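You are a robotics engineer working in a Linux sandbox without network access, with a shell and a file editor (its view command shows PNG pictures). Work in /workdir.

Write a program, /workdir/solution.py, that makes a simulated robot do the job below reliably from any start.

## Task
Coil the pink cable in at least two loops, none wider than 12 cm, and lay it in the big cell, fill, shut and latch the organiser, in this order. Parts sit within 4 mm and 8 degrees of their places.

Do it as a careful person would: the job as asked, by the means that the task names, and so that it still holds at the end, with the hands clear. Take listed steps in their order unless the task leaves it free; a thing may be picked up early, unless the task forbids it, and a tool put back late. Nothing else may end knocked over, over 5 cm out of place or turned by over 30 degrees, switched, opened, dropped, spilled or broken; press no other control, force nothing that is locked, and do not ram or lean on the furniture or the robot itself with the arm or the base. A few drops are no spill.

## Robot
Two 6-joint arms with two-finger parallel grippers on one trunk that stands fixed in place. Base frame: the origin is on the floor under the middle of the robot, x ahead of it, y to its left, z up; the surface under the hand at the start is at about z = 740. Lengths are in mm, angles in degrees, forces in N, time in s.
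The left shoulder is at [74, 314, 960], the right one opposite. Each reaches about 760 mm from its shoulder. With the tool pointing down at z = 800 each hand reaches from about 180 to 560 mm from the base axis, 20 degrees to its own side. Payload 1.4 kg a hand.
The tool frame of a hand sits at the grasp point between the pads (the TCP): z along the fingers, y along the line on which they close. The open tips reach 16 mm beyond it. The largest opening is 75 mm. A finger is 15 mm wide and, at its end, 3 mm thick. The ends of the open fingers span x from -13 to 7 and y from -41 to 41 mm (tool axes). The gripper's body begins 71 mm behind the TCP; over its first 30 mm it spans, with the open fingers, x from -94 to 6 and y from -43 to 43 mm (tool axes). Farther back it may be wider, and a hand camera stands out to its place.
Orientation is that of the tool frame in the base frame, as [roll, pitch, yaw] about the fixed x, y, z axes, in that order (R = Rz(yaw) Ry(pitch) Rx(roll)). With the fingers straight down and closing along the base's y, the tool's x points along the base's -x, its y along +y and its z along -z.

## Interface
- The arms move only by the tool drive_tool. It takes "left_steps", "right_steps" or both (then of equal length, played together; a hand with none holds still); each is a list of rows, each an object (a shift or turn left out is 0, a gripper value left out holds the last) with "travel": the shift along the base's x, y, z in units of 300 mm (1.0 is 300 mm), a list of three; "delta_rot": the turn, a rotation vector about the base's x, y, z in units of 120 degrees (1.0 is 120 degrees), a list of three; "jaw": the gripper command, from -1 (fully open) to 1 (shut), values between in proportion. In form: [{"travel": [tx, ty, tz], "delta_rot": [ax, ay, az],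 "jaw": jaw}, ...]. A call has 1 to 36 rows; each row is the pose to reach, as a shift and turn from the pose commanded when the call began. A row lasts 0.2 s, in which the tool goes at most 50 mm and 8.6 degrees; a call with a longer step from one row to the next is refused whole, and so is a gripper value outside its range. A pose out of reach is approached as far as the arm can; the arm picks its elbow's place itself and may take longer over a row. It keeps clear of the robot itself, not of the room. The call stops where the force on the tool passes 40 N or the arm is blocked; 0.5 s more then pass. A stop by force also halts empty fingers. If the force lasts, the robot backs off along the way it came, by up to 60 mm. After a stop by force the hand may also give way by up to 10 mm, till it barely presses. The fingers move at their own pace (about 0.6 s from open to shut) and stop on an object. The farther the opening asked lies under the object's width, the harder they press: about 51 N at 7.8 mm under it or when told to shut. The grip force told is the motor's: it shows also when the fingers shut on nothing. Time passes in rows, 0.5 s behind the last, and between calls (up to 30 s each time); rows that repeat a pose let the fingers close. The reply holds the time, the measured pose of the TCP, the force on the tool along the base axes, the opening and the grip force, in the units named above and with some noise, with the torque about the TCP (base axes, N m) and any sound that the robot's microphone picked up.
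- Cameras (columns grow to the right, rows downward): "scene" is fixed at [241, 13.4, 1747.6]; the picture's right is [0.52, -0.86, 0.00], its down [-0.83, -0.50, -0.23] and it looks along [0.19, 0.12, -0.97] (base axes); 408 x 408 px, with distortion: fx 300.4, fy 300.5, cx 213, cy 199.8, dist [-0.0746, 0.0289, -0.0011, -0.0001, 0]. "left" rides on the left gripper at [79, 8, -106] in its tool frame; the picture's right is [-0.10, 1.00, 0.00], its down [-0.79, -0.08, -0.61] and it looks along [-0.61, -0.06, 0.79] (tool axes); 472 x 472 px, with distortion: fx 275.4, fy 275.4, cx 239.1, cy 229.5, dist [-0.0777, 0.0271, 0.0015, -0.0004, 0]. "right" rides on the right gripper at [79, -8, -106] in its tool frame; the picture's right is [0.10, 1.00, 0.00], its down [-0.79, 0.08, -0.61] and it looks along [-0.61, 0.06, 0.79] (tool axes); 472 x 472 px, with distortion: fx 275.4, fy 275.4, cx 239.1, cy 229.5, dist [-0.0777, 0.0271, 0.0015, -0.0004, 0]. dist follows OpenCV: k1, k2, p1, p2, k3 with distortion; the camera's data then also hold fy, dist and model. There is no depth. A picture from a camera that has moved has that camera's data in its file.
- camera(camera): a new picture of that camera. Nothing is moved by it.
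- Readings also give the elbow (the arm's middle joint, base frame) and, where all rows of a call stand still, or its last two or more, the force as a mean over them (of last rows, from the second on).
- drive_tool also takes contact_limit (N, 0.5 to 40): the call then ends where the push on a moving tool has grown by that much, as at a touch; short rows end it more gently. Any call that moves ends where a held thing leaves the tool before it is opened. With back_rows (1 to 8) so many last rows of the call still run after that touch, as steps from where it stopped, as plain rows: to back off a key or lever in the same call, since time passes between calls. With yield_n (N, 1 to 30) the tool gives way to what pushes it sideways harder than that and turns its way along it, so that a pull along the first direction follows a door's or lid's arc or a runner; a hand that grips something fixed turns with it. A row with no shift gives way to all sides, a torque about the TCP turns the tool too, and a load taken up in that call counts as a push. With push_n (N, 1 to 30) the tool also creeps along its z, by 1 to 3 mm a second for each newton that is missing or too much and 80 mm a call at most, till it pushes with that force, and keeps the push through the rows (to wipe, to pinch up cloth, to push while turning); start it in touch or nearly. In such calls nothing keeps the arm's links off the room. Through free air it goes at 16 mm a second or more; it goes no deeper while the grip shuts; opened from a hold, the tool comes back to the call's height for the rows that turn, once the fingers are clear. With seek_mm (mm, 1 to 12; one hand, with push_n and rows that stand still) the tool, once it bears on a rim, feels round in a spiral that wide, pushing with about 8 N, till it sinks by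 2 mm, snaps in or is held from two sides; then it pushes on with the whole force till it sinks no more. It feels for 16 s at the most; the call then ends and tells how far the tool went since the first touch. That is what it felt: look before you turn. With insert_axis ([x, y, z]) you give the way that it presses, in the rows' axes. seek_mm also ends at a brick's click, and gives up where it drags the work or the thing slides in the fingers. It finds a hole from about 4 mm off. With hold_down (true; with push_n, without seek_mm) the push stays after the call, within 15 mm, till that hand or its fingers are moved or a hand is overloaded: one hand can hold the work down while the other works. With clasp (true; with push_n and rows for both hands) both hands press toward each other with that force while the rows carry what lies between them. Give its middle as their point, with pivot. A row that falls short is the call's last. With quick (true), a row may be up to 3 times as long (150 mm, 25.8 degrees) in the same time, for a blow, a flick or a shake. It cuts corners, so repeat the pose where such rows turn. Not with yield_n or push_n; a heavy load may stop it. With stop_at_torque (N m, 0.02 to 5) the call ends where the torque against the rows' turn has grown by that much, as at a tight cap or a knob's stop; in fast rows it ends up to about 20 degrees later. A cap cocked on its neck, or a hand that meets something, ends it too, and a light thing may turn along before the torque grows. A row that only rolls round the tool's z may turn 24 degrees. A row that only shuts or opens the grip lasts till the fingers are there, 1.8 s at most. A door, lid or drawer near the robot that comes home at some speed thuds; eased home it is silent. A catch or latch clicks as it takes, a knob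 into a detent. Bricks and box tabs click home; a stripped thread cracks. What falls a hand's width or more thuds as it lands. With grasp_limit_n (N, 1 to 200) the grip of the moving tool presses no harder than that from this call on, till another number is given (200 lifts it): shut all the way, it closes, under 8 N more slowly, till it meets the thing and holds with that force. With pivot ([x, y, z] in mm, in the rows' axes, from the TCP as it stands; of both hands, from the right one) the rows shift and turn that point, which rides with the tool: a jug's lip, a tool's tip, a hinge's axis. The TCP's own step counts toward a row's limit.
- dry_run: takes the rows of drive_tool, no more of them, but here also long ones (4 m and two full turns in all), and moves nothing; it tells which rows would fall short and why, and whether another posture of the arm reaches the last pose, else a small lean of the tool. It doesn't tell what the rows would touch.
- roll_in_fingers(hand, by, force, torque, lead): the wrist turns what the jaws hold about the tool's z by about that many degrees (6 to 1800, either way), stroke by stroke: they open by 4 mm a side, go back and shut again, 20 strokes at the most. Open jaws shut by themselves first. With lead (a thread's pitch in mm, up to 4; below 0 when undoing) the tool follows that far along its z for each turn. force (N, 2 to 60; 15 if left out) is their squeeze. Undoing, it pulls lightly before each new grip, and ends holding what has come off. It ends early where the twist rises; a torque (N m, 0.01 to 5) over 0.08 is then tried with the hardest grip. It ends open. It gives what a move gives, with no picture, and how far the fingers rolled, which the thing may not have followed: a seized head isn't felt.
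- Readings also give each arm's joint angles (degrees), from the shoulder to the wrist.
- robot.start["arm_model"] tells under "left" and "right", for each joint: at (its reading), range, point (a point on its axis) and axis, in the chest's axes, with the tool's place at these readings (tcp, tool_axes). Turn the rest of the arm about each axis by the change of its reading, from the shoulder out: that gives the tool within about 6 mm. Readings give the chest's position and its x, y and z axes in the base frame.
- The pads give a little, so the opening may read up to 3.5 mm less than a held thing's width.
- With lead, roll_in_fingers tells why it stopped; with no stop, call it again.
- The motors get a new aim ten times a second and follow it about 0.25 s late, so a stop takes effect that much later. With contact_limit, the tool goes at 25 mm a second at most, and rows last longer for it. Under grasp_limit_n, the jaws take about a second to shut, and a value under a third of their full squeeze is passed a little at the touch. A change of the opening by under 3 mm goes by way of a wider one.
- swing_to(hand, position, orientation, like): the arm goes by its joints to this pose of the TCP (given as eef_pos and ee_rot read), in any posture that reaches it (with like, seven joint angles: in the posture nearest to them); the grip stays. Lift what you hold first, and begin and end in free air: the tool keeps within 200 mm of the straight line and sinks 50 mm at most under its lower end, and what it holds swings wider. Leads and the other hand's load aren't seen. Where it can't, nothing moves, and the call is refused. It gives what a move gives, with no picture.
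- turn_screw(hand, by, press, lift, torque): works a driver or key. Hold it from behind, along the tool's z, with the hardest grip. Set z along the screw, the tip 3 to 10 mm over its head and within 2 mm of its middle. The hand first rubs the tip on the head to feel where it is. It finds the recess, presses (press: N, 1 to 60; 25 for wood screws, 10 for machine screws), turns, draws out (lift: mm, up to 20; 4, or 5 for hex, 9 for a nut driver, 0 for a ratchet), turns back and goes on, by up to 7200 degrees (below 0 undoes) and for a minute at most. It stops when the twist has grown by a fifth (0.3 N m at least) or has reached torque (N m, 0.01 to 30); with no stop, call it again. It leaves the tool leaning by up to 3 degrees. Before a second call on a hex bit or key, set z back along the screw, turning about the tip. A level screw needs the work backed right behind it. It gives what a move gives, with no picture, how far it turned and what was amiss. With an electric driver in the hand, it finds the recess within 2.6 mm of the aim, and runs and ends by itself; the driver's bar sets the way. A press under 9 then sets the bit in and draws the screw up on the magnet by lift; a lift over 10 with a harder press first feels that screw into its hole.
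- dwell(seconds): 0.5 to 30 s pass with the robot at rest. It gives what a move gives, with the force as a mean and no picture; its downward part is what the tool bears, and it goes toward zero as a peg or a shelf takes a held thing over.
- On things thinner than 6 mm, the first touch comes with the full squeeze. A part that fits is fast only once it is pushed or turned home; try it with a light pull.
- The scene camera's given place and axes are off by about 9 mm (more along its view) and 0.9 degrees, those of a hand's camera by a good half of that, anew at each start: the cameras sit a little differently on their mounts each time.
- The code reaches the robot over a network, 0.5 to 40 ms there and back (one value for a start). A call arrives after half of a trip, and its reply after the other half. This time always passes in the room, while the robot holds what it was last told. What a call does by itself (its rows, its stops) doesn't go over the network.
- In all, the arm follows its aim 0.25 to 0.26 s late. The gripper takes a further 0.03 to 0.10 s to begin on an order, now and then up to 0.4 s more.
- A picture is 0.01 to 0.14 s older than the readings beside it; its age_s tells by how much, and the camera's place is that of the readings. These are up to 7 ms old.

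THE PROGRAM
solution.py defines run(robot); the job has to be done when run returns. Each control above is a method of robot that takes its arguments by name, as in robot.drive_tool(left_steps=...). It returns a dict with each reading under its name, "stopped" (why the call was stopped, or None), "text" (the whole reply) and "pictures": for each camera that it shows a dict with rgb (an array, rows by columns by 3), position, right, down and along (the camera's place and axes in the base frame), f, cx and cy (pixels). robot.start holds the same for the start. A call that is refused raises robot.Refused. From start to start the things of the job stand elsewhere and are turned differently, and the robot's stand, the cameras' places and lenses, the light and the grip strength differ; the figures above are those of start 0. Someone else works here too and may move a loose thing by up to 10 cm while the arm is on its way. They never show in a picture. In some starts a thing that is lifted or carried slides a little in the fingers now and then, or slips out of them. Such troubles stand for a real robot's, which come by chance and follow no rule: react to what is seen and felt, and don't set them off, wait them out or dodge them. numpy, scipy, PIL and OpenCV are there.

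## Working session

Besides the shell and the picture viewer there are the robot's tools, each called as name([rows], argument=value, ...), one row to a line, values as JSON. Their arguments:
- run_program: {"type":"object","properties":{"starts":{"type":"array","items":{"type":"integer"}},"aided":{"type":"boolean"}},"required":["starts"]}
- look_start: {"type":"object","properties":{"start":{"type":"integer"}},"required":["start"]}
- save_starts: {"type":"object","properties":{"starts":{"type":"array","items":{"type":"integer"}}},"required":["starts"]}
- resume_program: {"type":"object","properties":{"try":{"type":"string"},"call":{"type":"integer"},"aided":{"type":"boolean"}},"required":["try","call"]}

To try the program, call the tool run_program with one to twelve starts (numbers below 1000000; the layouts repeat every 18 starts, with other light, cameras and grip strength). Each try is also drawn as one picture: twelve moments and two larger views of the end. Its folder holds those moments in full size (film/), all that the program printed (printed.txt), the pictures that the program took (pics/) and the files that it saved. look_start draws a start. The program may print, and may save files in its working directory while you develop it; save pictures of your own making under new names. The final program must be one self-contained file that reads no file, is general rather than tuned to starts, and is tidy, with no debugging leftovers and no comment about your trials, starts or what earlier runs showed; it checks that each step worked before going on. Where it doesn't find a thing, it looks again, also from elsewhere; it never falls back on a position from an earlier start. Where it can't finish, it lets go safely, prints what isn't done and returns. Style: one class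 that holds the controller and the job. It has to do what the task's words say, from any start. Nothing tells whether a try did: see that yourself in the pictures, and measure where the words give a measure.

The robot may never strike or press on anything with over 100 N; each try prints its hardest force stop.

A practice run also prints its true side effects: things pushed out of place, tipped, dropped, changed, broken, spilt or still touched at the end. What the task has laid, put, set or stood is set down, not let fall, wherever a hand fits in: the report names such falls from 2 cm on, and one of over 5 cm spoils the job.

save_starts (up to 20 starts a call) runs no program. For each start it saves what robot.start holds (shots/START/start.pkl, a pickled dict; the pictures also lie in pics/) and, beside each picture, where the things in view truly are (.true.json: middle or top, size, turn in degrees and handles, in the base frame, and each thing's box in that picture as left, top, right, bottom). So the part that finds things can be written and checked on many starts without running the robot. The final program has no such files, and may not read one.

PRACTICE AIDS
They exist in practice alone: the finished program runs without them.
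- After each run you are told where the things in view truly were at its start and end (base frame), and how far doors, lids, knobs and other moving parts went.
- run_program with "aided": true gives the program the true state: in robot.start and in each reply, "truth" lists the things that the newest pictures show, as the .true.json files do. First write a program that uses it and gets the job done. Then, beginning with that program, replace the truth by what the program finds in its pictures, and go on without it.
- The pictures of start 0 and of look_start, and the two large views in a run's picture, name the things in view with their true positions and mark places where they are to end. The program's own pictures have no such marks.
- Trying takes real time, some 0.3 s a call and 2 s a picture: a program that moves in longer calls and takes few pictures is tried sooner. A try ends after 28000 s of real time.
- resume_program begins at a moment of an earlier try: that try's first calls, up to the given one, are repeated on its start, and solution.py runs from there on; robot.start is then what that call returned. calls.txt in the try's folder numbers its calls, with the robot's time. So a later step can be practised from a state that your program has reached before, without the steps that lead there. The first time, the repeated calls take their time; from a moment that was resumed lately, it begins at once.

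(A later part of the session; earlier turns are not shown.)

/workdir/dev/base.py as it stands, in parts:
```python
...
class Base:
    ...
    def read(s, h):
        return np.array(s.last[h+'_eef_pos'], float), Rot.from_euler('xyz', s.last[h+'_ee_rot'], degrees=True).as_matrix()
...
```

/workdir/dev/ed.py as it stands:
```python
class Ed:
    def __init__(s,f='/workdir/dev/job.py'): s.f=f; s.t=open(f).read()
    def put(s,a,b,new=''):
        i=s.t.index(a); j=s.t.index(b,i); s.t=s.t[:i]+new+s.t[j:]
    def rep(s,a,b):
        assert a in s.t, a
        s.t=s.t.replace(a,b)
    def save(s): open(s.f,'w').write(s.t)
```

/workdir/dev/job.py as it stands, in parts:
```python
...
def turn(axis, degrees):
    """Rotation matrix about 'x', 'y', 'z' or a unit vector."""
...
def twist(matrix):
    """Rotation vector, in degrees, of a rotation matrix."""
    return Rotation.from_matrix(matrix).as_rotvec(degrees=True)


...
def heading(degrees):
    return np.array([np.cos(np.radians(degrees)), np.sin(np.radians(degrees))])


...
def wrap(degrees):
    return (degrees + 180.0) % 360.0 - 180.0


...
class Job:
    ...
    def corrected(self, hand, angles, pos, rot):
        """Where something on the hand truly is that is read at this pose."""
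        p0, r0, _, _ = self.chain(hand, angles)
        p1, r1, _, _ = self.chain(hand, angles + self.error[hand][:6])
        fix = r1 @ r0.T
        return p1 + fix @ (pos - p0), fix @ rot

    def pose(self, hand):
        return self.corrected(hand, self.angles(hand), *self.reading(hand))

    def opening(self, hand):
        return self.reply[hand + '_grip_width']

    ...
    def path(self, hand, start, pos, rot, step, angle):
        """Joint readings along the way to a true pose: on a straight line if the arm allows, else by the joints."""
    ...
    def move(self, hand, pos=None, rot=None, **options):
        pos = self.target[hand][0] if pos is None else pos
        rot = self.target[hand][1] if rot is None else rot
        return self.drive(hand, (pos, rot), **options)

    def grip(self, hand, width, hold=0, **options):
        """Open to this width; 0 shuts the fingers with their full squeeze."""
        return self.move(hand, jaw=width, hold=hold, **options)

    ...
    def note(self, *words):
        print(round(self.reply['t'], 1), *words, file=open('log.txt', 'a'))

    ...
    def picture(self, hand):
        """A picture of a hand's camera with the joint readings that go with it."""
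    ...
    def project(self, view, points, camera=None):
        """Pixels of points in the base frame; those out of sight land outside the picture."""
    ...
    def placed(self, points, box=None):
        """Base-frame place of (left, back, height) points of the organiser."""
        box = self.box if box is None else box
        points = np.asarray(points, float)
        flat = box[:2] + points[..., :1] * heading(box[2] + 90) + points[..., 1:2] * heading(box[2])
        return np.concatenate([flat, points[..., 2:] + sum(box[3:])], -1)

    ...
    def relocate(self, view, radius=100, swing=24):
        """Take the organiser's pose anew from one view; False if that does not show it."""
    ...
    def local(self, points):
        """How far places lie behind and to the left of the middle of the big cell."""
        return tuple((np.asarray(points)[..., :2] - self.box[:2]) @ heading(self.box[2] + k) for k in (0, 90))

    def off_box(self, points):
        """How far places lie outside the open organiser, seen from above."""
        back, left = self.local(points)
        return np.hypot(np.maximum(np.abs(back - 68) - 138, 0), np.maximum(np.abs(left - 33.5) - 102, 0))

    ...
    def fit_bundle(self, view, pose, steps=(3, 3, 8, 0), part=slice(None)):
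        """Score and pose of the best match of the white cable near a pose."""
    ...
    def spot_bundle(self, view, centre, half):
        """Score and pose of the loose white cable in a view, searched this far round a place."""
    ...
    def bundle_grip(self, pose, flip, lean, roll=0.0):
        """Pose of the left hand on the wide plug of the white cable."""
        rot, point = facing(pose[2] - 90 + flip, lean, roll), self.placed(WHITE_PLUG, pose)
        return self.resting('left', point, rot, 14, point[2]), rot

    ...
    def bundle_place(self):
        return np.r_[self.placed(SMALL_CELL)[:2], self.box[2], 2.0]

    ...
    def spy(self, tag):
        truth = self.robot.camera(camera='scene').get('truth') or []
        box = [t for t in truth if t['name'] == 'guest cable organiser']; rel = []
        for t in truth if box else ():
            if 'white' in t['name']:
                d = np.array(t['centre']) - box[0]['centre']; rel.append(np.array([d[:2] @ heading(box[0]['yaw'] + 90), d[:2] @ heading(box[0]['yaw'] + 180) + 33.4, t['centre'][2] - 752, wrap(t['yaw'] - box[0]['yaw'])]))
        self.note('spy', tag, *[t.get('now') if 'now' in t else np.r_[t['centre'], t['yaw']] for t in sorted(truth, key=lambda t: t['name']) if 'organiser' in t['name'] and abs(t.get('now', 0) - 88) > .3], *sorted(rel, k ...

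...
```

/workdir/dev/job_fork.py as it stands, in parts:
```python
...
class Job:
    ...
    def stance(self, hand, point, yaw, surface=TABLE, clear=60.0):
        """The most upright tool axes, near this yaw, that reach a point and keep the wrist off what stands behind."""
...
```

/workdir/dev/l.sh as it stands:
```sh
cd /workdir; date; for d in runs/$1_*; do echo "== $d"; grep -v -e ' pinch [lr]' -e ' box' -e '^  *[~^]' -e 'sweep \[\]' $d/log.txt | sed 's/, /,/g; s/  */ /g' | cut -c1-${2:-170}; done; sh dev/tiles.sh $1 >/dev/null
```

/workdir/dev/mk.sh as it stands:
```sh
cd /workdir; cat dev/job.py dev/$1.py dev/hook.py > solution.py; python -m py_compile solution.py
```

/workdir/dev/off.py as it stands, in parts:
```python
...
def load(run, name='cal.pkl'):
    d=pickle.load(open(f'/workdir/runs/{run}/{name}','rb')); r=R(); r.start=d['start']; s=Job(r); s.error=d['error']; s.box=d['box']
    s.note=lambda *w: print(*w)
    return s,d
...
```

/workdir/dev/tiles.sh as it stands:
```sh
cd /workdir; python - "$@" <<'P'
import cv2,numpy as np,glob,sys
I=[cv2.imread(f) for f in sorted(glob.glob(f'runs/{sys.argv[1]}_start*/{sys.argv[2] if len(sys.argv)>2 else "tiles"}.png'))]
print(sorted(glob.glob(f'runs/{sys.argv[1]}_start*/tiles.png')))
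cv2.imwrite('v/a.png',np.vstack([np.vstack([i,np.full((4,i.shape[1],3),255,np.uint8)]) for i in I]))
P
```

```bash
cd /workdir && cat > /tmp/e.py <<'EOF'
import sys; sys.path.insert(0,'dev')
from ed import Ed
e=Ed()
e.rep("np.c_[left, back + 2, height]","np.c_[left - 1, back + 1, height]")
e.rep("WHITE_PLUG = np.array([-3.0, 12.0, 752.0])","WHITE_PLUG = np.array([-3.5, 11.8, 752.0])")
e.put("        view = self.picture('left')\n        score, seen = self.spot_bundle(view, pose, 40)","        seen[3] = pose[3]",'''        view = self.picture('left')
        if self.off_box(pose) == 0:
            (back, left), swing = self.local(pose), pose[2] - self.box[2]
            score = self.relocate(view, 24, 6)
            seen = np.r_[self.placed([left, back, 0])[:2], self.box[2] + swing, 0]
        else:
            score, seen = self.fit_bundle(view, pose)
        self.note('close', score, seen - pose)
        if score < 0.5:
            return None
''')
e.rep("            return self.note('no box', score)","            return self.note('no box', score) or False")
e.put("        for aside in (0, 4, -4, 0):","        return self.opening('left') > 11",'''        pos, rot = self.bundle_grip(goal, *stance[:2])
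        self.move('left', pos + [0, 0, 48], rot, step=25, angle=6)
        if self.opening('left') < 11:
            return False
        self.move('left', pos + [0, 0, 40], step=15, hold=1)
        for left, back in ((0, 0), (0, 3), (0, -3), (4, 0), (-4, 0), (0, 0)):
            if boxed:
                self.relocate(self.picture('left'), 24, 6)
                goal = self.bundle_place()
            pos, rot = self.bundle_grip(goal, *stance[:2])
            pos += [*(left * heading(goal[2] + 90) + back * heading(goal[2])), over]
            lag = np.clip(self.pose('left')[0] - self.target['left'][0], -10, 10)
            rot = turn('z', twist(rot @ self.pose('left')[1].T)[2]) @ self.target['left'][1]
            for height in (34, 26):
                self.move('left', pos - lag + [0, 0, height], rot, step=8, hold=1)
                lag = np.clip(self.pose('left')[0] - self.target['left'][0], -10, 10)
            for height in (12, -3):
                self.move('left', pos - lag + [0, 0, height], step=5, hold=1)
                blocked = self.pose('left')[0][2] - pos[2] - height > 8
                if blocked:
                    break
            self.note('down', left, back, self.pose('left')[0] - pos)
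            if not blocked or not boxed or self.opening('left') < 11:
                break
            self.move('left', pos - lag + [0, 0, 46], step=15)
        else:
            self.move('left', pos - lag + [0, 0, 16], step=5, hold=1)
''')
e.rep("np.linalg.norm(miss[:2]) < 2.8 and abs(wrap(miss[2])) < 5","np.linalg.norm(miss[:2]) < 3.2 and abs(wrap(miss[2]) - 1.5) < 5")
e.rep('''            for width in (64, 57, 50):
                self.grip(hand, width, hold=1)
''','''            for width, force in ((64, 7), (64, 200), (57, 200), (50, 200)):
                self.grip(hand, width, hold=3, grasp_limit_n=force)
''')
e.rep("            self.spy(width)\n            self.move(hand, self.target[hand][0] + [0, 0, press + 4], step=5)","            self.spy((width, force))\n            self.move(hand, self.target[hand][0] + [0, 0, press + 4], step=5, grasp_limit_n=200)")
e.save()
EOF
python /tmp/e.py && sh dev/mk.sh t_w; sed -n 1,200p dev/opt3.py
```

```text
import sys,time,pickle; sys.path.insert(0,'/workdir/dev')
from sim_sw import *
import opt_lobe as O
from scipy.spatial.distance import pdist
Y=500; NW=7; L=465
def unpack(x): return x[:4],x[4:].reshape(NW,4)
def run(x,seed,L,Y,log=False):
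    s,g=O.world(seed//2*4+(seed&1)*2,L); A,Wp=unpack(x); ea=np.r_[g.normal(0,3,2),g.normal(0,1.5)]; eh=np.r_[g.normal(0,4,2),g.normal(0,1.5)]; dy=g.uniform(-6,6)
    hy=180+g.normal(0,5); ld=H(262+g.uniform(-20,60)); lean=lambda z:g.uniform(12,30)*ld
    s.to(.6,(0,np.r_[25*H(137),50]+ea,hy+47,28*H(137)),(1,[30,-185,85],440,[0,0])); s.to(.4,(1,[24,-155,50],490)); s.to(.2,(1,[24,-155,6],490))
    s.release(1); s.run(.3); y0=s.take(1,s.n+1,430,180); s.gap[1]=8
    if log: s.snap('%d'%(y0-180))
    s.up(1,50,.15)
    for j,w in enumerate(Wp):
        tg=[(1,w[:3]+eh,180+Y+dy-max(w[3],0),lean(w[2]))]
        if j==NW-1: tg.append((0,np.r_[0,A[2],A[3]]+ea,hy))
        s.to(.7 if j==0 else .45,*tg)
        if j==0: s.to(.4,(0,np.r_[0,A[0],A[1]]+ea,hy,40*H(hy-90)))
        if log and j>0: s.snap(j)
    s.run(.05); s.release(1); s.run(.45); P=s.pts()
    if not np.isfinite(P).all(): return 100,[]
    Q=P[3:,:2]@Rz(s.box[2])[:2,:2]; out=np.maximum(np.abs(Q)-[59,63],0).max(1); z=P[3:,2]; edge=(np.abs(Q)-[52,56]).max(1)>0
    a=np.unwrap(np.arctan2(P[:,1],P[:,0])); turn=(a[-1]-a[0])/2/np.pi; r=np.linalg.norm(P[:-1,:2],axis=1); wd=pdist(P[:-1,:2]).max()
    c=min(9,np.sqrt(out.max())+.1*out.mean()+3*(out.max()>2))+.12*np.clip((z*edge).max()-19,0,12)+.04*max(0,z[3:].max()-22)+5*max(0,1.35-turn)+.05*np.clip(r.max()-56,0,25)+.06*max(0,22-r.min())
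    c+=.1*np.clip(wd-110,0,30)
    if log: s.snap('%.1f o%d w%d'%(c,out.max(),wd))
    return c,[(t,P,Hh,s.box[2]) for t,P,Hh in s.log]
def limits(x):
    A,Wp=unpack(x); p=max(0,A[0]-56)+max(0,30-A[2])
    for r,z in (A[:2],A[2:]): p+=max(0,30-(z+(65-r)*1.11-9))+max(0,9-z)
    for j,w in enumerate(Wp):
        p+=max(0,w[2]-290)*.2+max(0,-w[3])*.3+max(0,np.hypot(w[0],w[1])-140)*.2+max(0,np.interp(w[2],(50,110),(-18,-70))-w[0])*.3+max(0,w[0]-100)*.3
        if w[2]<220: p+=max(0,w[1]-(A[2 if j==NW-1 else 0]-58))*.3
        p+=max(0,(9 if np.hypot(w[0],w[1])<36 else 42)-w[2])*.5
    p+=max(0,Wp[-1,2]-16)*.5+max(0,np.hypot(*Wp[-1,:2])-34)*.5
    return p*.3
O.run,O.limits=run,limits
NOW=np.r_[52,34,52,34, -10,-38,282,236, 95,-52,236,99, 17,-40,189,54, -64,-47,91,44, -84,-52,117,11, -22,-26,36,10, -14,-22,9,10.]
X0=np.r_[52,32,38,12, -10,-38,282,236, 95,-52,236,99, 17,-40,189,54, -54,-47,105,44, -62,-52,105,11, -10,-32,52,5, 6,-24,10,3.]
SG=np.r_[3,3,4,3,np.tile([18,18,18,22],6),10,8,2,8.]
if __name__=='__main__':
    gens=int(sys.argv[1]); name=sys.argv[2]; x={'NOW':NOW,'X0':X0}.get(sys.argv[3]); x=pickle.load(open(f'/workdir/v/{sys.argv[3]}.pkl','rb')) if x is None else x
    with Pool(2) as pool:
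        if gens: x=O.cma(x,SG*(float(sys.argv[4]) if len(sys.argv)>4 else 1),L,Y,gens,pool,ns=4,name=name)
        R=pool.starmap(run,[(x,k,L,Y,True) for k in range(20)]); print(*[r[1][-1][0] for r in R],sep=' | '); print(np.round(x[:4])); print(np.round(x[4:]).reshape(-1,4).tolist())
        ims=[draw([l[:3] for l in r[1]],box=np.array([0,0,r[1][0][3]]),span=260,size=110,cols=8) for r in R[:8]]
        cv2.imwrite(f'/workdir/v/{name}.png',np.vstack([np.hstack(ims[i:i+2]) for i in range(0,len(ims),2)]))
```

run_program(starts=[6,9,0,14], aided=true)

```text
start 6: the program ran to its end; ended at 220 s after 175 calls; force stops 0; side effects: none; picture: runs/059_start6/film.png
truly, at the start (base frame, mm): pink cable middle [392.0, -352.0, 742.0]; big cell top [322.0, -91.0, 742.0], turned -100.0 degrees; guest cable organiser middle [327.0, -58.0, 753.0], turned -100.0 degrees; strapped white cable middle [371.0, 2.0, 752.0], turned -100.0 degrees; strapped white cable middle [527.0, 115.0, 750.0], turned 58.0 degrees; organiser lid middle [457.0, -82.0, 751.0], turned to 188.4 degrees (shut 0.0, open 200.0); wide pink plug middle [545.0, -359.0, 744.0], turned -122.0 degrees; small pink plug middle [513.0, -410.0, 743.0], turned -122.0 degrees
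truly, at the end (base frame, mm): pink cable middle [392.0, -352.0, 742.0]; big cell top [328.0, -100.0, 742.0], turned -108.0 degrees; guest cable organiser middle [336.0, -68.0, 753.0], turned -108.0 degrees; strapped white cable middle [388.0, -11.0, 752.0], turned -107.0 degrees; strapped white cable middle [327.0, 6.0, 752.0], turned -108.0 degrees; small pink plug middle [513.0, -410.0, 743.0], turned -122.0 degrees; wide pink plug middle [545.0, -359.0, 744.0], turned -122.0 degrees; right organiser latch middle [258.0, -101.0, 764.0], turned to 0.0 degrees (shut 0.0, open 110.0); organiser lid middle [338.0, -68.0, 773.0], turned to -0.0 degrees (shut 0.0, open 200.0)
truly, parts that move: organiser lid turns from 0 (shut) to 200 (open) degrees: 188.4 at the start, -0 to 188.4 on the way, -0 at the end; left organiser latch turns from 0 (shut) to 110 (open) degrees: 88 at the start, 0 to 88.1 on the way, 0 at the end; right organiser latch turns from 0 (shut) to 110 (open) degrees: 88 at the start, -0 to 88.1 on the way, 0 at the end

start 9: the program ran to its end; ended at 204 s after 141 calls; force stops 0; side effects: none; picture: runs/059_start9/film.png
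truly, at the start (base frame, mm): pink cable middle [311.0, -261.0, 742.0]; big cell top [240.0, 100.0, 742.0], turned -124.0 degrees; guest cable organiser middle [258.0, 129.0, 753.0], turned -124.0 degrees; strapped white cable middle [323.0, 165.0, 752.0], turned -124.0 degrees; strapped white cable middle [355.0, 325.0, 750.0], turned 33.0 degrees; right organiser latch middle [396.0, -33.0, 743.0], turned to 88.0 degrees (shut 0.0, open 110.0); organiser lid middle [367.0, 55.0, 751.0], turned to 188.4 degrees (shut 0.0, open 200.0); wide pink plug middle [451.0, -177.0, 744.0], turned -70.0 degrees
truly, at the end (base frame, mm): pink cable middle [311.0, -261.0, 742.0]; big cell top [290.0, 99.0, 742.0], turned -127.0 degrees; guest cable organiser middle [308.0, 127.0, 753.0], turned -127.0 degrees; strapped white cable middle [376.0, 162.0, 752.0], turned -125.0 degrees; strapped white cable middle [325.0, 201.0, 752.0], turned -127.0 degrees; left organiser latch middle [291.0, 210.0, 764.0], turned to 0.0 degrees (shut 0.0, open 110.0); small pink plug middle [472.0, -234.0, 743.0], turned -70.0 degrees; organiser lid middle [310.0, 126.0, 773.0], turned to -0.0 degrees (shut 0.0, open 200.0); right organiser latch middle [224.0, 120.0, 764.0], turned to 0.0 degrees (shut 0.0, open 110.0); wide pink plug middle [451.0, -177.0, 744.0], turned -70.0 degrees
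truly, parts that move: right organiser latch turns from 0 (shut) to 110 (open) degrees: 88 at the start, -0 to 88 on the way, 0 at the end; organiser lid turns from 0 (shut) to 200 (open) degrees: 188.4 at the start, -0 to 190 on the way, -0 at the end; left organiser latch turns from 0 (shut) to 110 (open) degrees: 88 at the start, -0 to 88 on the way, 0 at the end

start 0: the program ran to its end; ended at 161 s after 129 calls; force stops 0; side effects: none; picture: runs/059_start0/film.png
truly, at the start (base frame, mm): pink cable middle [443.0, -170.0, 742.0]; big cell top [400.0, 96.0, 742.0], turned -81.0 degrees; guest cable organiser middle [393.0, 128.0, 753.0], turned -81.0 degrees; strapped white cable middle [416.0, 199.0, 752.0], turned -81.0 degrees; strapped white cable middle [454.0, 375.0, 750.0], turned -124.0 degrees; organiser lid middle [524.0, 148.0, 751.0], turned to 188.4 degrees (shut 0.0, open 200.0); wide pink plug middle [600.0, -125.0, 744.0], turned -85.0 degrees
truly, at the end (base frame, mm): pink cable middle [443.0, -170.0, 742.0]; big cell top [383.0, 96.0, 742.0], turned -77.0 degrees; guest cable organiser middle [373.0, 128.0, 753.0], turned -77.0 degrees; strapped white cable middle [388.0, 204.0, 752.0], turned -78.0 degrees; strapped white cable middle [329.0, 191.0, 752.0], turned -73.0 degrees; organiser lid middle [502.0, 158.0, 751.0], turned to 188.4 degrees (shut 0.0, open 200.0); right organiser latch middle [586.0, 121.0, 743.0], turned to 88.0 degrees (shut 0.0, open 110.0); wide pink plug middle [600.0, -125.0, 744.0], turned -85.0 degrees
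truly, parts that move: organiser lid turns from 0 (shut) to 200 (open) degrees: 188.4 at the start, 188.4 to 188.4 on the way, 188.4 at the end; right organiser latch turns from 0 (shut) to 110 (open) degrees: 88 at the start, 88 to 88 on the way, 88 at the end; left organiser latch turns from 0 (shut) to 110 (open) degrees: 88 at the start, 88 to 88 on the way, 88 at the end
EXC

start 14: the program ran to its end; ended at 223 s after 152 calls; force stops 0; side effects: none; picture: runs/059_start14/film.png
truly, at the start (base frame, mm): pink cable middle [286.0, -313.0, 742.0]; big cell top [257.0, -89.0, 742.0], turned -94.0 degrees; guest cable organiser middle [257.0, -56.0, 753.0], turned -94.0 degrees; strapped white cable middle [295.0, 8.0, 752.0], turned -94.0 degrees; strapped white cable middle [378.0, 288.0, 750.0], turned 118.0 degrees; wide pink plug middle [380.0, -243.0, 744.0], turned -87.0 degrees; small pink plug middle [384.0, -303.0, 743.0], turned -87.0 degrees; organiser lid middle [389.0, -65.0, 751.0], turned to 188.4 degrees (shut 0.0, open 200.0); leaflet middle [657.0, -172.0, 873.0], turned -100.0 degrees
truly, at the end (base frame, mm): pink cable middle [286.0, -316.0, 742.0]; big cell top [296.0, -91.0, 742.0], turned -92.0 degrees; guest cable organiser middle [295.0, -58.0, 753.0], turned -92.0 degrees; strapped white cable middle [330.0, 11.0, 752.0], turned -92.0 degrees; strapped white cable middle [267.0, 11.0, 752.0], turned -91.0 degrees; small pink plug middle [384.0, -303.0, 743.0], turned -87.0 degrees; wide pink plug middle [380.0, -246.0, 744.0], turned -77.0 degrees; right organiser latch middle [229.0, -111.0, 764.0], turned to 0.0 degrees (shut 0.0, open 110.0); organiser lid middle [297.0, -58.0, 773.0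], turned to -0.0 degrees (shut 0.0, open 200.0)
truly, parts that move: organiser lid turns from 0 (shut) to 200 (open) degrees: 188.4 at the start, -0 to 190.7 on the way, -0 at the end; left organiser latch turns from 0 (shut) to 110 (open) degrees: 88 at the start, -0 to 88 on the way, 0 at the end; right organiser latch turns from 0 (shut) to 110 (open) degrees: 88 at the start, -0 to 88 on the way, 0 at the end
```

```bash
cd /workdir && sh dev/l.sh 059 130 | grep -v -e relocate -e 'spy [tlrhod]'
```

```text
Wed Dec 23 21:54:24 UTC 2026
== runs/059_start0
45.4 room 0 0
49.3 bundle 0.76 [440. 383.7 326.5 0. ]
52.8 close 0.7458472984740538 [-1.3 -0.9 0. 0. ]
57.4 white [180 0 0] 13.9 [ 2.1 -0.4 0.8]
66.7 down 0 0 [ 0.2 -0.5 -0.5]
73.6 packed 0.77 0.69 [-33.8 97. ] 1.2 1.6 [ 30.4 100.9]
73.6 spy packed [394. 128. 753. -82.] 188.4 [-32.5 96.5 0. 0. ] [ 31.7 100.6 0. 1. ]
77.4 close True [-0.1 0.6 0.3 -0.4]
82.6 white [0 8 0] 22.6 [ 2.1 -0.6 0.2]
89.4 bundle 0.77 [327.8 198.9 10. 0. ]
93.0 close True [-14. 5.4 0.1 0. ]
98.1 white [0 8 0] 0.0 [ 8.6 -0.5 8.7]
104.7 bundle 0.77 [332.3 198.8 10.5 0. ]
108.3 close True [ 3.6 0.7 -0.2 0. ]
113.4 white [0 8 0] 1.2 [ 6. -2. 7.9]
119.9 bundle 0.77 [315.9 195.2 14.5 0. ]
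123.3 close True [-13.4 -4.7 1.3 0. ]
128.5 white [0 8 0] 0.0 [ 8.2 -1.3 9.1]
134.8 bundle 0.77 [322.9 199.1 15. 0. ]
138.2 close True [5.7 0.3 0. 0. ]
143.3 white [0 8 0] 1.2 [ 6.8 -2.2 8.5]
150.1 bundle 0.76 [309.1 191.2 16. 0. ]
153.4 close True [-11.4 -7.9 3.8 0. ]
158.6 white [0 8 0] 0.0 [ 7. -0.9 8.9]
161.1 Traceback (most recent call last):
 File "solution.py",line 1357,in run
 try: test(s,robot)
 File "solution.py",line 1341,in test
 s.fill(); s.snap('fill')
 File "solution.py",line 1121,in fill
 raise self.Failed('the white cable does not sit in its cell')
<run_path>.Job.Failed: the white cable does not sit in its cell

== runs/059_start14
70.5 room 32 5
89.3 room 0 0
93.8 bundle 0.8 [381.2 289.7 207.5 0. ]
99.0 close 0.6997326959054628 [ 0.9 -2.6 -1. 0. ]
104.2 white [0 0 0] 13.8 [2.8 0.2 0.8]
119.5 down 0 0 [-0.2 -1.4 5.4]
124.7 down 0 3 [ 2.4 -4.6 28.1]
131.2 down 0 -3 [ 0.2 -0.3 5. ]
135.8 packed 0.73 0.65 [-33.4 101.4] 0.5 2.0 [ 31.3 101.2]
135.8 spy packed [289. -55. 755. -89.] 188.4 [-31.8 103. 1. 1. ] [ 34.2 101.8 1. 0. ]
138.1 lid [(185,25),(22,30),(188.4,98)]
141.2 room 0 0
172.7 spy pushed [285. -54. 753. -91.] 67.7 [-31.2 101.9 0. 1. ] [ 33.8 103. 0. 0. ]
182.9 lid [(0,21),(15,38),(22,50)]
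190.4 pressed [-0. 0.1 -3. ]
192.2 spy (64,7) [290. -57. 753. -93.] -0.0 -0.0 [-30.6 100.9 0. 0. ] [ 32.4 103.2 0. 0. ]
208.0 pressed [ 2.2 1.3 -4.5]
209.8 spy (64,7) [294. -57. 753. -93.] 0.0 -0.0 -0.0 [-31.6 100.8 0. 1. ] [ 31.3 104.1 0. 1. ]
== runs/059_start6
52.3 room 0 0
57.1 bundle 0.51 [515.6 112. 143. 0. ]
61.1 close 0.7746904672805229 [-0.6 -1.3 2. 0. ]
67.1 white [0 8 0] 13.8 [ 1.5 -1.3 -2.1]
79.5 down 0 0 [ 0.1 -0.8 26.6]
84.7 down 0 3 [ 0.1 -1.1 26.5]
89.7 down 0 -3 [ 1.6 -2.5 26.9]
94.8 down 4 0 [ 0.6 -2.2 26.3]
100.0 down -4 0 [ 1.2 -1.3 26.5]
105.0 down 0 0 [ 2.6 -3.6 26.9]
112.7 packed 0.73 0.57 [-31.5 97.1] 3.2 2.0 [ 30.7 100.7]
112.7 spy packed [ 327. -58. 753. -100.] 188.4 [-29.5 97.2 0. -2. ] [ 33.9 100.3 0. 0. ]
116.6 close True [-1. -0.9 -0.1 0. ]
121.7 white [0 8 0] 13.8 [ 1.1 -1.5 2.1]
129.4 down 0 0 [ 0.5 -0.7 -1.6]
134.1 packed 0.75 0.54 [-33.7 100.3] 1.5 1.8 [ 31.4 100. ]
134.1 spy packed [ 327. -58. 753. -100.] 188.4 [-31.2 101. 0. -1. ] [ 32.9 100.1 0. 0. ]
136.4 lid [(22,44),(182,54),(188.4,107)]
139.6 room 0 0
152.4 short: 9 ['row 8 (row 8: the arm would meet the other arm; short by 5.0 mm and 1.0 degrees)']
170.5 spy pushed [ 324. -58. 753. -105.] 69.2 [-31.2 99.6 0. -1. ] [ 32.6 101.1 0. 0. ]
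180.2 lid [(15,43),(0,48),(22,68)]
188.4 pressed [ 2.6 -3.2 -2. ]
190.6 spy (64,7) [ 334. -66. 753. -109.] 0.0 -0.0 [-31.3 99.8 0. 0. ] [ 31.3 102.3 0. 2. ]
205.9 pressed [ 1.9 0.3 -3.4]
207.5 spy (64,7) [ 337. -67. 753. -108.] 0.0 -0.0 -0.0 [-32.1 99.7 0. 0. ] [ 30.9 103.4 0. 1. ]
== runs/059_start9
70.7 room 48 0
87.2 room 0 0
90.5 bundle 0.76 [343.6 329.1 123. 0. ]
93.2 close 0.7393828671036072 [-1.5 -0.6 -1. 0. ]
99.2 white [0 8 0] 13.9 [ 1.5 0.3 -2.2]
112.2 down 0 0 [0.5 0.2 1.8]
118.7 packed 0.77 0.7 [-32. 102.6] 2.3 1.1 [ 30.9 100.9]
118.7 spy packed [ 310. 128. 753. -124.] 188.4 [-29.8 102.6 0. 0. ] [ 34. 101. 0. 0.]
121.1 lid [(22,51),(15,59),(188.4,112)]
123.3 room 0 0
136.6 short: 14 ['row 12 (row 12: the arm would meet the other arm; short by 13.0 mm and 2.0 degrees)']
155.0 spy pushed [ 304. 135. 753. -124.] 60.2 [-29.8 102.6 0. -1. ] [ 34. 101. 0. 1.]
164.9 lid [(22,49),(0,52),(15,53)]
173.5 pressed [ 5.2 -3. -5.6]
175.0 spy (64,7) [ 310. 126. 753. -127.] -0.0 -0.0 [-31. 102.7 0. 0. ] [ 33.2 102.3 0. 1. ]
191.6 pressed [-0. 0.7 0.2]
193.1 spy (64,7) [ 308. 127. 753. -127.] 0.0 -0.0 -0.0 [-31. 102.7 0. 0. ] [ 33.2 102.3 0. 2. ]
```

```bash
cd /workdir && python - <<'EOF'
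import glob,json,cv2,numpy as np
ims=[]
for run,ts in (('059_start6',(59,76,128)),('059_start0',(52,63,77)),('059_start9',(92,108)),('059_start14',(98,115))):
    fs=sorted(glob.glob(f'runs/{run}/pics/*_left.json')); 
    T=[(json.load(open(f)),f) for f in fs]
    k=[k for k in T[0][0] if 'time' in k or k=='t']
    for t in ts:
        j,f=min(T,key=lambda a:abs(a[0][k[0]]-t)) if k else (None,None)
        im=cv2.imread(f.replace('.json','.png'))[130:400,100:370]; im=np.uint8(np.clip(im*(120/im.mean()),0,255)).copy(); cv2.putText(im,f'{run[9:]} {j[k[0]]:.0f}',(3,14),0,.5,(0,255,255),1); ims.append(im)
cv2.imwrite('v/a.png',np.vstack([np.hstack(ims[:5]),np.hstack(ims[5:10])]))
EOF
```

```text
Traceback (most recent call last):
  File "<stdin>", line 9, in <module>
AttributeError: 'NoneType' object has no attribute 'replace'
```

View /workdir/v/a.png

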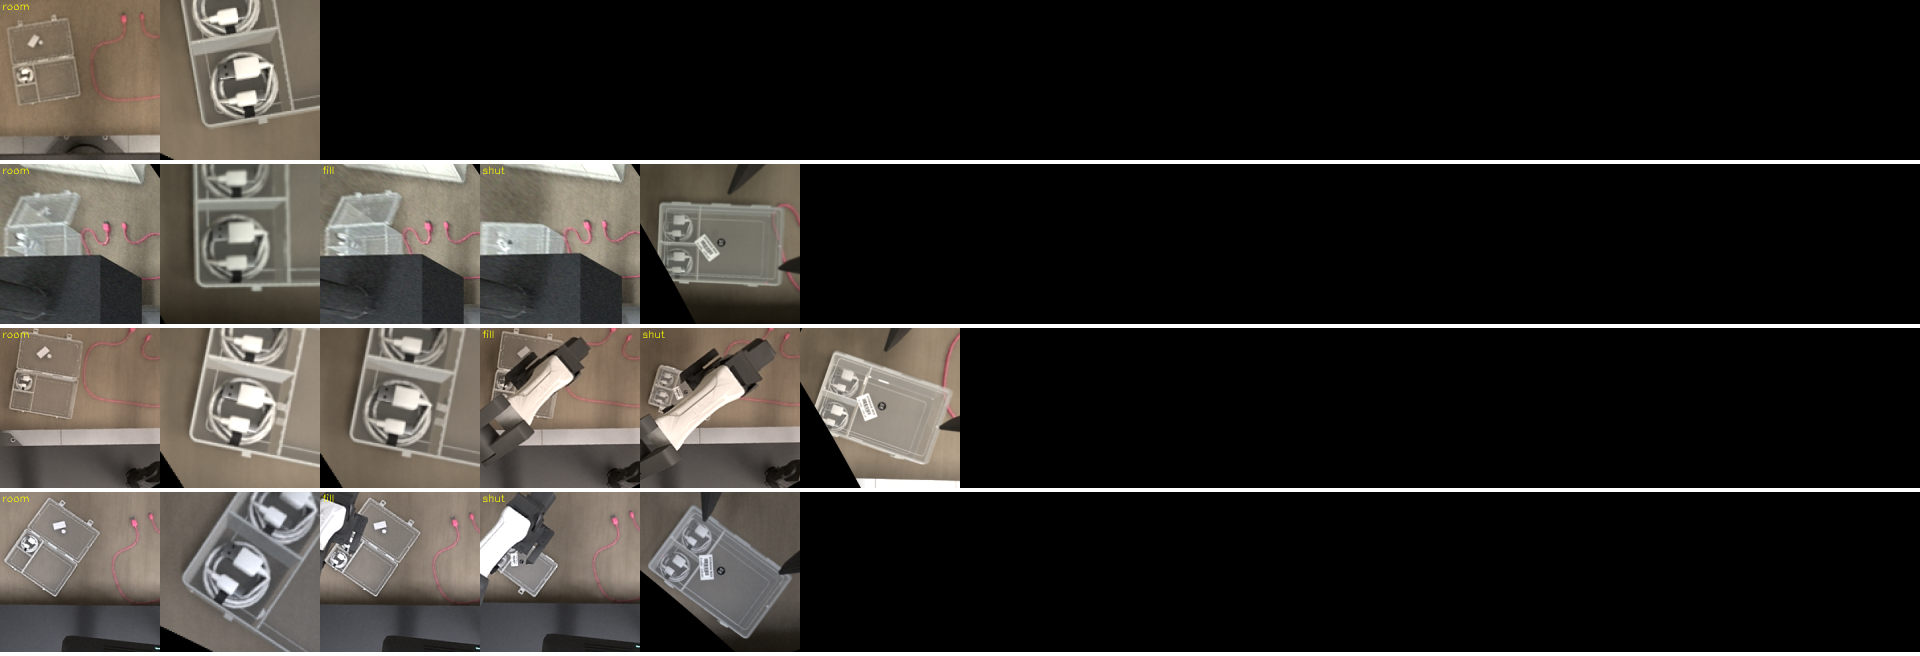

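```bash
cd /workdir && cat > dev/pics.py <<'EOF'
import glob,json,cv2,numpy as np,sys
def at(run,t,cam='left'):
    T=[float(l.split()[1]) for l in open(f'/workdir/runs/{run}/calls.txt') if l.split()[-1]=='camera']
    fs=[f for f in sorted(glob.glob(f'/workdir/runs/{run}/pics/*.png')) if not f.split('/')[-1].startswith('000')]
    return min([(abs(a-t),a,f) for a,f in zip(T,fs) if cam in f.split('/')[-1]])[1:]
def sheet(items,crop=(130,400,100,370),cols=5,zoom=1):
    ims=[]
    for run,t,cam in items:
        a,f=at(run,t,cam); im=cv2.imread(f)[crop[0]:crop[1],crop[2]:crop[3]]; im=np.uint8(np.clip(im*(110/im.mean()),0,255)); im=cv2.resize(im,None,fx=zoom,fy=zoom,interpolation=cv2.INTER_CUBIC)
        cv2.putText(im,f'{run[9:]} {a:.0f}',(3,14),0,.5,(0,255,255),1); ims.append(im)
    ims+=[ims[0]*0]*(-len(ims)%cols)
    cv2.imwrite('/workdir/v/a.png',np.vstack([np.hstack(ims[k:k+cols]) for k in range(0,len(ims),cols)]))
EOF
python - <<'EOF'
import sys; sys.path.insert(0,'dev')
from pics import *
sheet([(r,t,'left') for r,ts in (('059_start6',(61,75,126)),('059_start0',(52,63,77)),('059_start9',(93,108)),('059_start14',(99,115))) for t in ts],crop=(170,370,130,330),zoom=1.4)
EOF
```

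```text
(no output)
```

View /workdir/v/a.png

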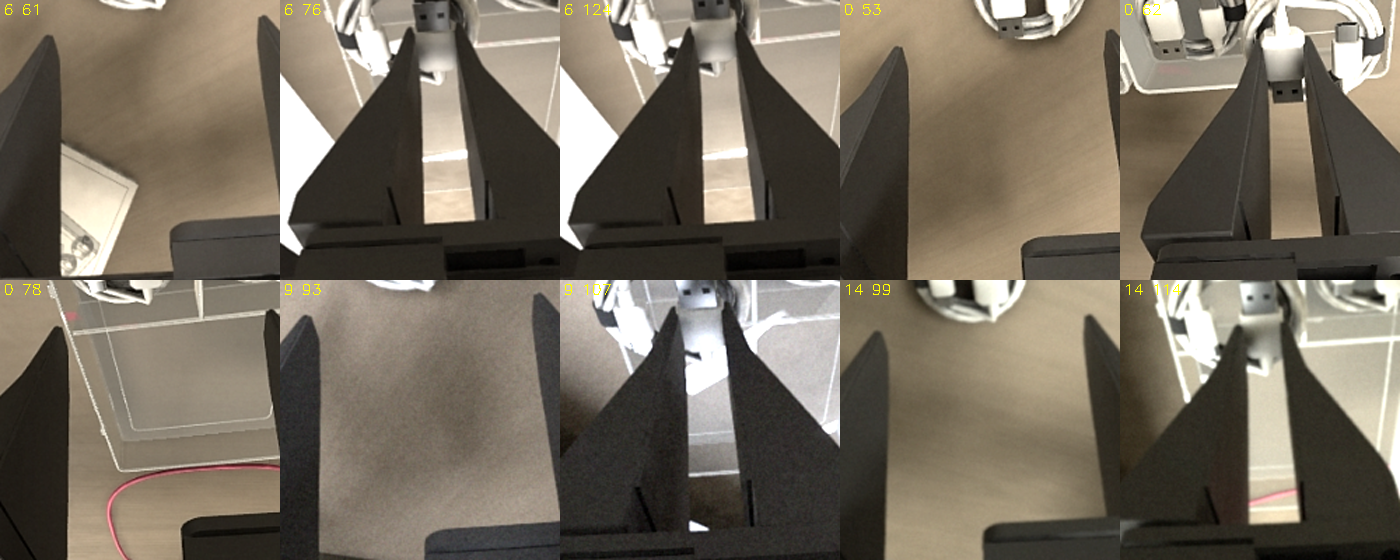

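```bash
cd /workdir && cat dev/off.py | head -30; python - <<'EOF'
import sys,re; sys.path.insert(0,'dev')
from pics import *
from off import *
ims=[]
for run in sorted(glob.glob('runs/05[789]_start*')):
    run=run[5:]; s,views=load(run)[:2]; v=[w for w in views if w['hand']=='left'][0]
    L=open(f'runs/{run}/log.txt').read().split('\n'); flip=None; seen=False
    for l in L:
        m=re.match(r'\S+ white \[ *(\d+)',l)
        if m: flip=int(m[1]); seen=False; continue
        if flip is not None and not seen and ' relocate ' in l:
            seen=True; a,f=at(run,float(l.split()[0])); rgb=cv2.imread(f).astype(np.float32)
            pos,rot=s.corrected('left',v['angles'],*v['tool'])
            x,y=np.mgrid[-32:32.1:.5,-12:12.1:.5]; x=x*(1 if flip==0 else -1)
            px=s.project(v,pos+np.dstack([x,y,0*x+9])@rot.T).astype(np.float32)
            im=cv2.remap(rgb,px[...,0],px[...,1],cv2.INTER_LINEAR); im=np.uint8(np.clip(im*220/np.percentile(im,95),0,255)); im=cv2.resize(im,None,fx=1.5,fy=2)
            cv2.line(im,(0,128),(10,128),(0,0,255)); cv2.putText(im,f'{run[2]}.{run[9:]} {a:.0f}',(1,10),0,.35,(0,255,255),1); cv2.putText(im,str(flip),(1,22),0,.35,(0,255,255),1); ims.append(im)
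        if ' packed ' in l: flip=None
cv2.imwrite('v/a.png',np.hstack(ims))
EOF
```

```text
import pickle, sys, numpy as np, cv2, json, glob
sys.path.insert(0,'/workdir/dev')
from job import *
np.set_printoptions(precision=1, suppress=True, linewidth=200, legacy='1.25')
class R: pass
def load(run, name='cal.pkl'):
    d=pickle.load(open(f'/workdir/runs/{run}/{name}','rb')); r=R(); r.start=d['start']; s=Job(r); s.error=d['error']; s.box=d['box']
    s.note=lambda *w: print(*w)
    return s,d
def overlay(s,v,k=2):
    im=cv2.resize(np.uint8(np.clip(v['rgb'][...,::-1]*1.3,0,255)),None,fx=k,fy=k,interpolation=cv2.INTER_CUBIC)
    for a,b in LINES:
        for p in s.project(v,s.placed(np.linspace(a,b,14))): cv2.circle(im,tuple(np.int32((p+.5)*k*16-8)),20,(0,0,255),-1,cv2.LINE_AA,4)
    return im
def sheet(ims,cols,path):
    ims=list(ims)
    while len(ims)%cols: ims.append(np.zeros_like(ims[0]))
    cv2.imwrite(path,np.vstack([np.hstack(ims[r:r+cols]) for r in range(0,len(ims),cols)]))
def startview(st,h):
    shot=st['pictures'][h]; rgb=np.asarray(shot['rgb'],np.float32)
    return dict(hand=h,rgb=rgb,dist=np.array(shot['dist'],float),focal=np.array([shot['f'],shot['fy']]),middle=np.array([shot['cx'],shot['cy']]),pos=np.array(shot['position'],float),rot=np.array([shot['right'],shot['down'],shot['along']],float).T,angles=np.array(st[h+'_joint angles'])[JOINTS],bright=np.log(cv2.GaussianBlur(0.6 * rgb[..., 2] + 0.4 * rgb[..., 1], (0, 0), 0.7) + 25))
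def shot(k):
    st=pickle.load(open(f'/workdir/shots/{k}/start.pkl','rb')); r=R(); r.start=st; T={}
    for f in glob.glob(f'/workdir/shots/{k}/pics/*.true.json'):
        for t in json.load(open(f))['things']: T[t['name']]=t
    return Job(r),st,TTraceback (most recent call last):
  File "<stdin>", line 6, in <module>
TypeError: string indices must be integers, not 'str'
```

View /workdir/v/a.png

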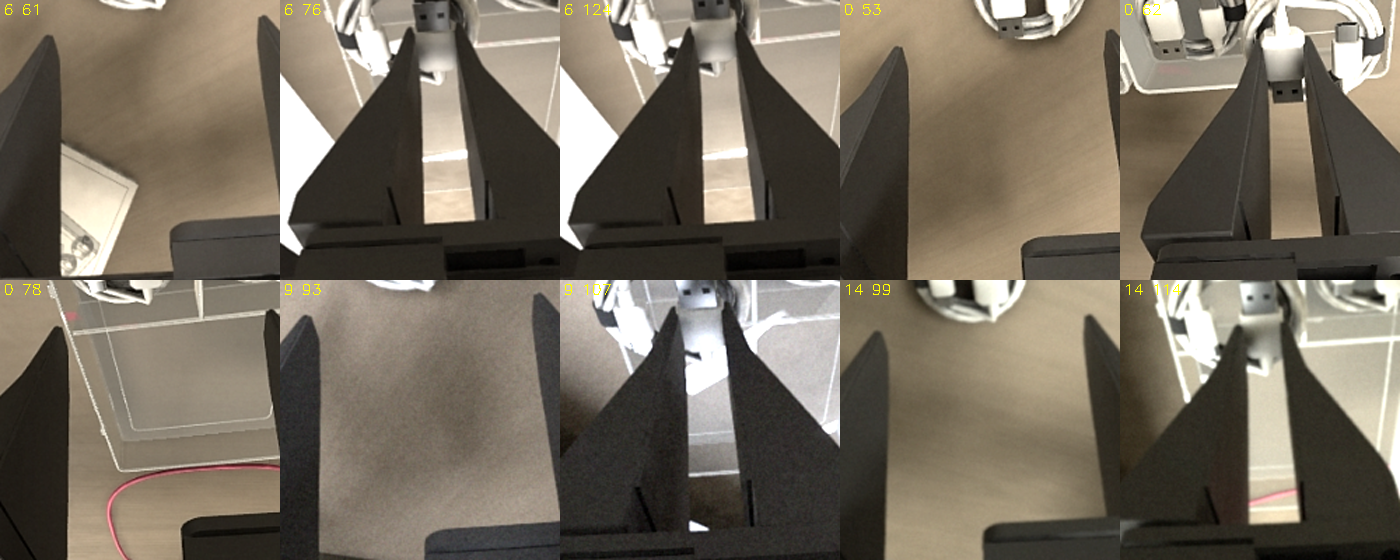

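```bash
cd /workdir && cat > /tmp/h.py <<'EOF'
import sys,re; sys.path.insert(0,'dev')
from off import *
from pics import at
ims=[]; out=[]
for run in sorted(glob.glob('runs/05[789]_start*')):
    run=run[5:]; s,d=load(run); v=[w for w in d['views'] if w['hand']=='left'][0]
    L=open(f'runs/{run}/log.txt').read().split('\n'); flip=None; seen=False
    for l in L:
        m=re.match(r'\S+ white \[ *(\d+)',l)
        if m: flip=int(m[1]); seen=False; continue
        if flip is not None and not seen and ' relocate ' in l:
            seen=True; a,f=at(run,float(l.split()[0])); rgb=cv2.imread(f).astype(np.float32)
            pos,rot=s.corrected('left',v['angles'],*v['tool'])
            x,y=np.mgrid[32:-32.1:-.5,-12:12.1:.5]; x=x*(1 if flip==0 else -1)
            px=s.project(v,pos+np.dstack([x,y,0*x+9])@rot.T).astype(np.float32)
            im=cv2.remap(rgb,px[...,0],px[...,1],cv2.INTER_LINEAR); out.append((run,a,flip,im.mean(2))); im=np.uint8(np.clip(im*220/np.percentile(im,95),0,255)); im=cv2.resize(im,None,fx=1.5,fy=2)
            cv2.line(im,(0,128),(10,128),(0,0,255)); cv2.putText(im,f'{run[2]}.{run[9:]} {a:.0f}',(1,10),0,.35,(0,255,255),1); cv2.putText(im,str(flip),(1,22),0,.35,(0,255,255),1); ims.append(im)
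        if ' packed ' in l: flip=None
cv2.imwrite('v/a.png',np.hstack(ims)); pickle.dump(out,open('v/held.pkl','wb'))
EOF
python /tmp/h.py
```

```text
(no output)
```

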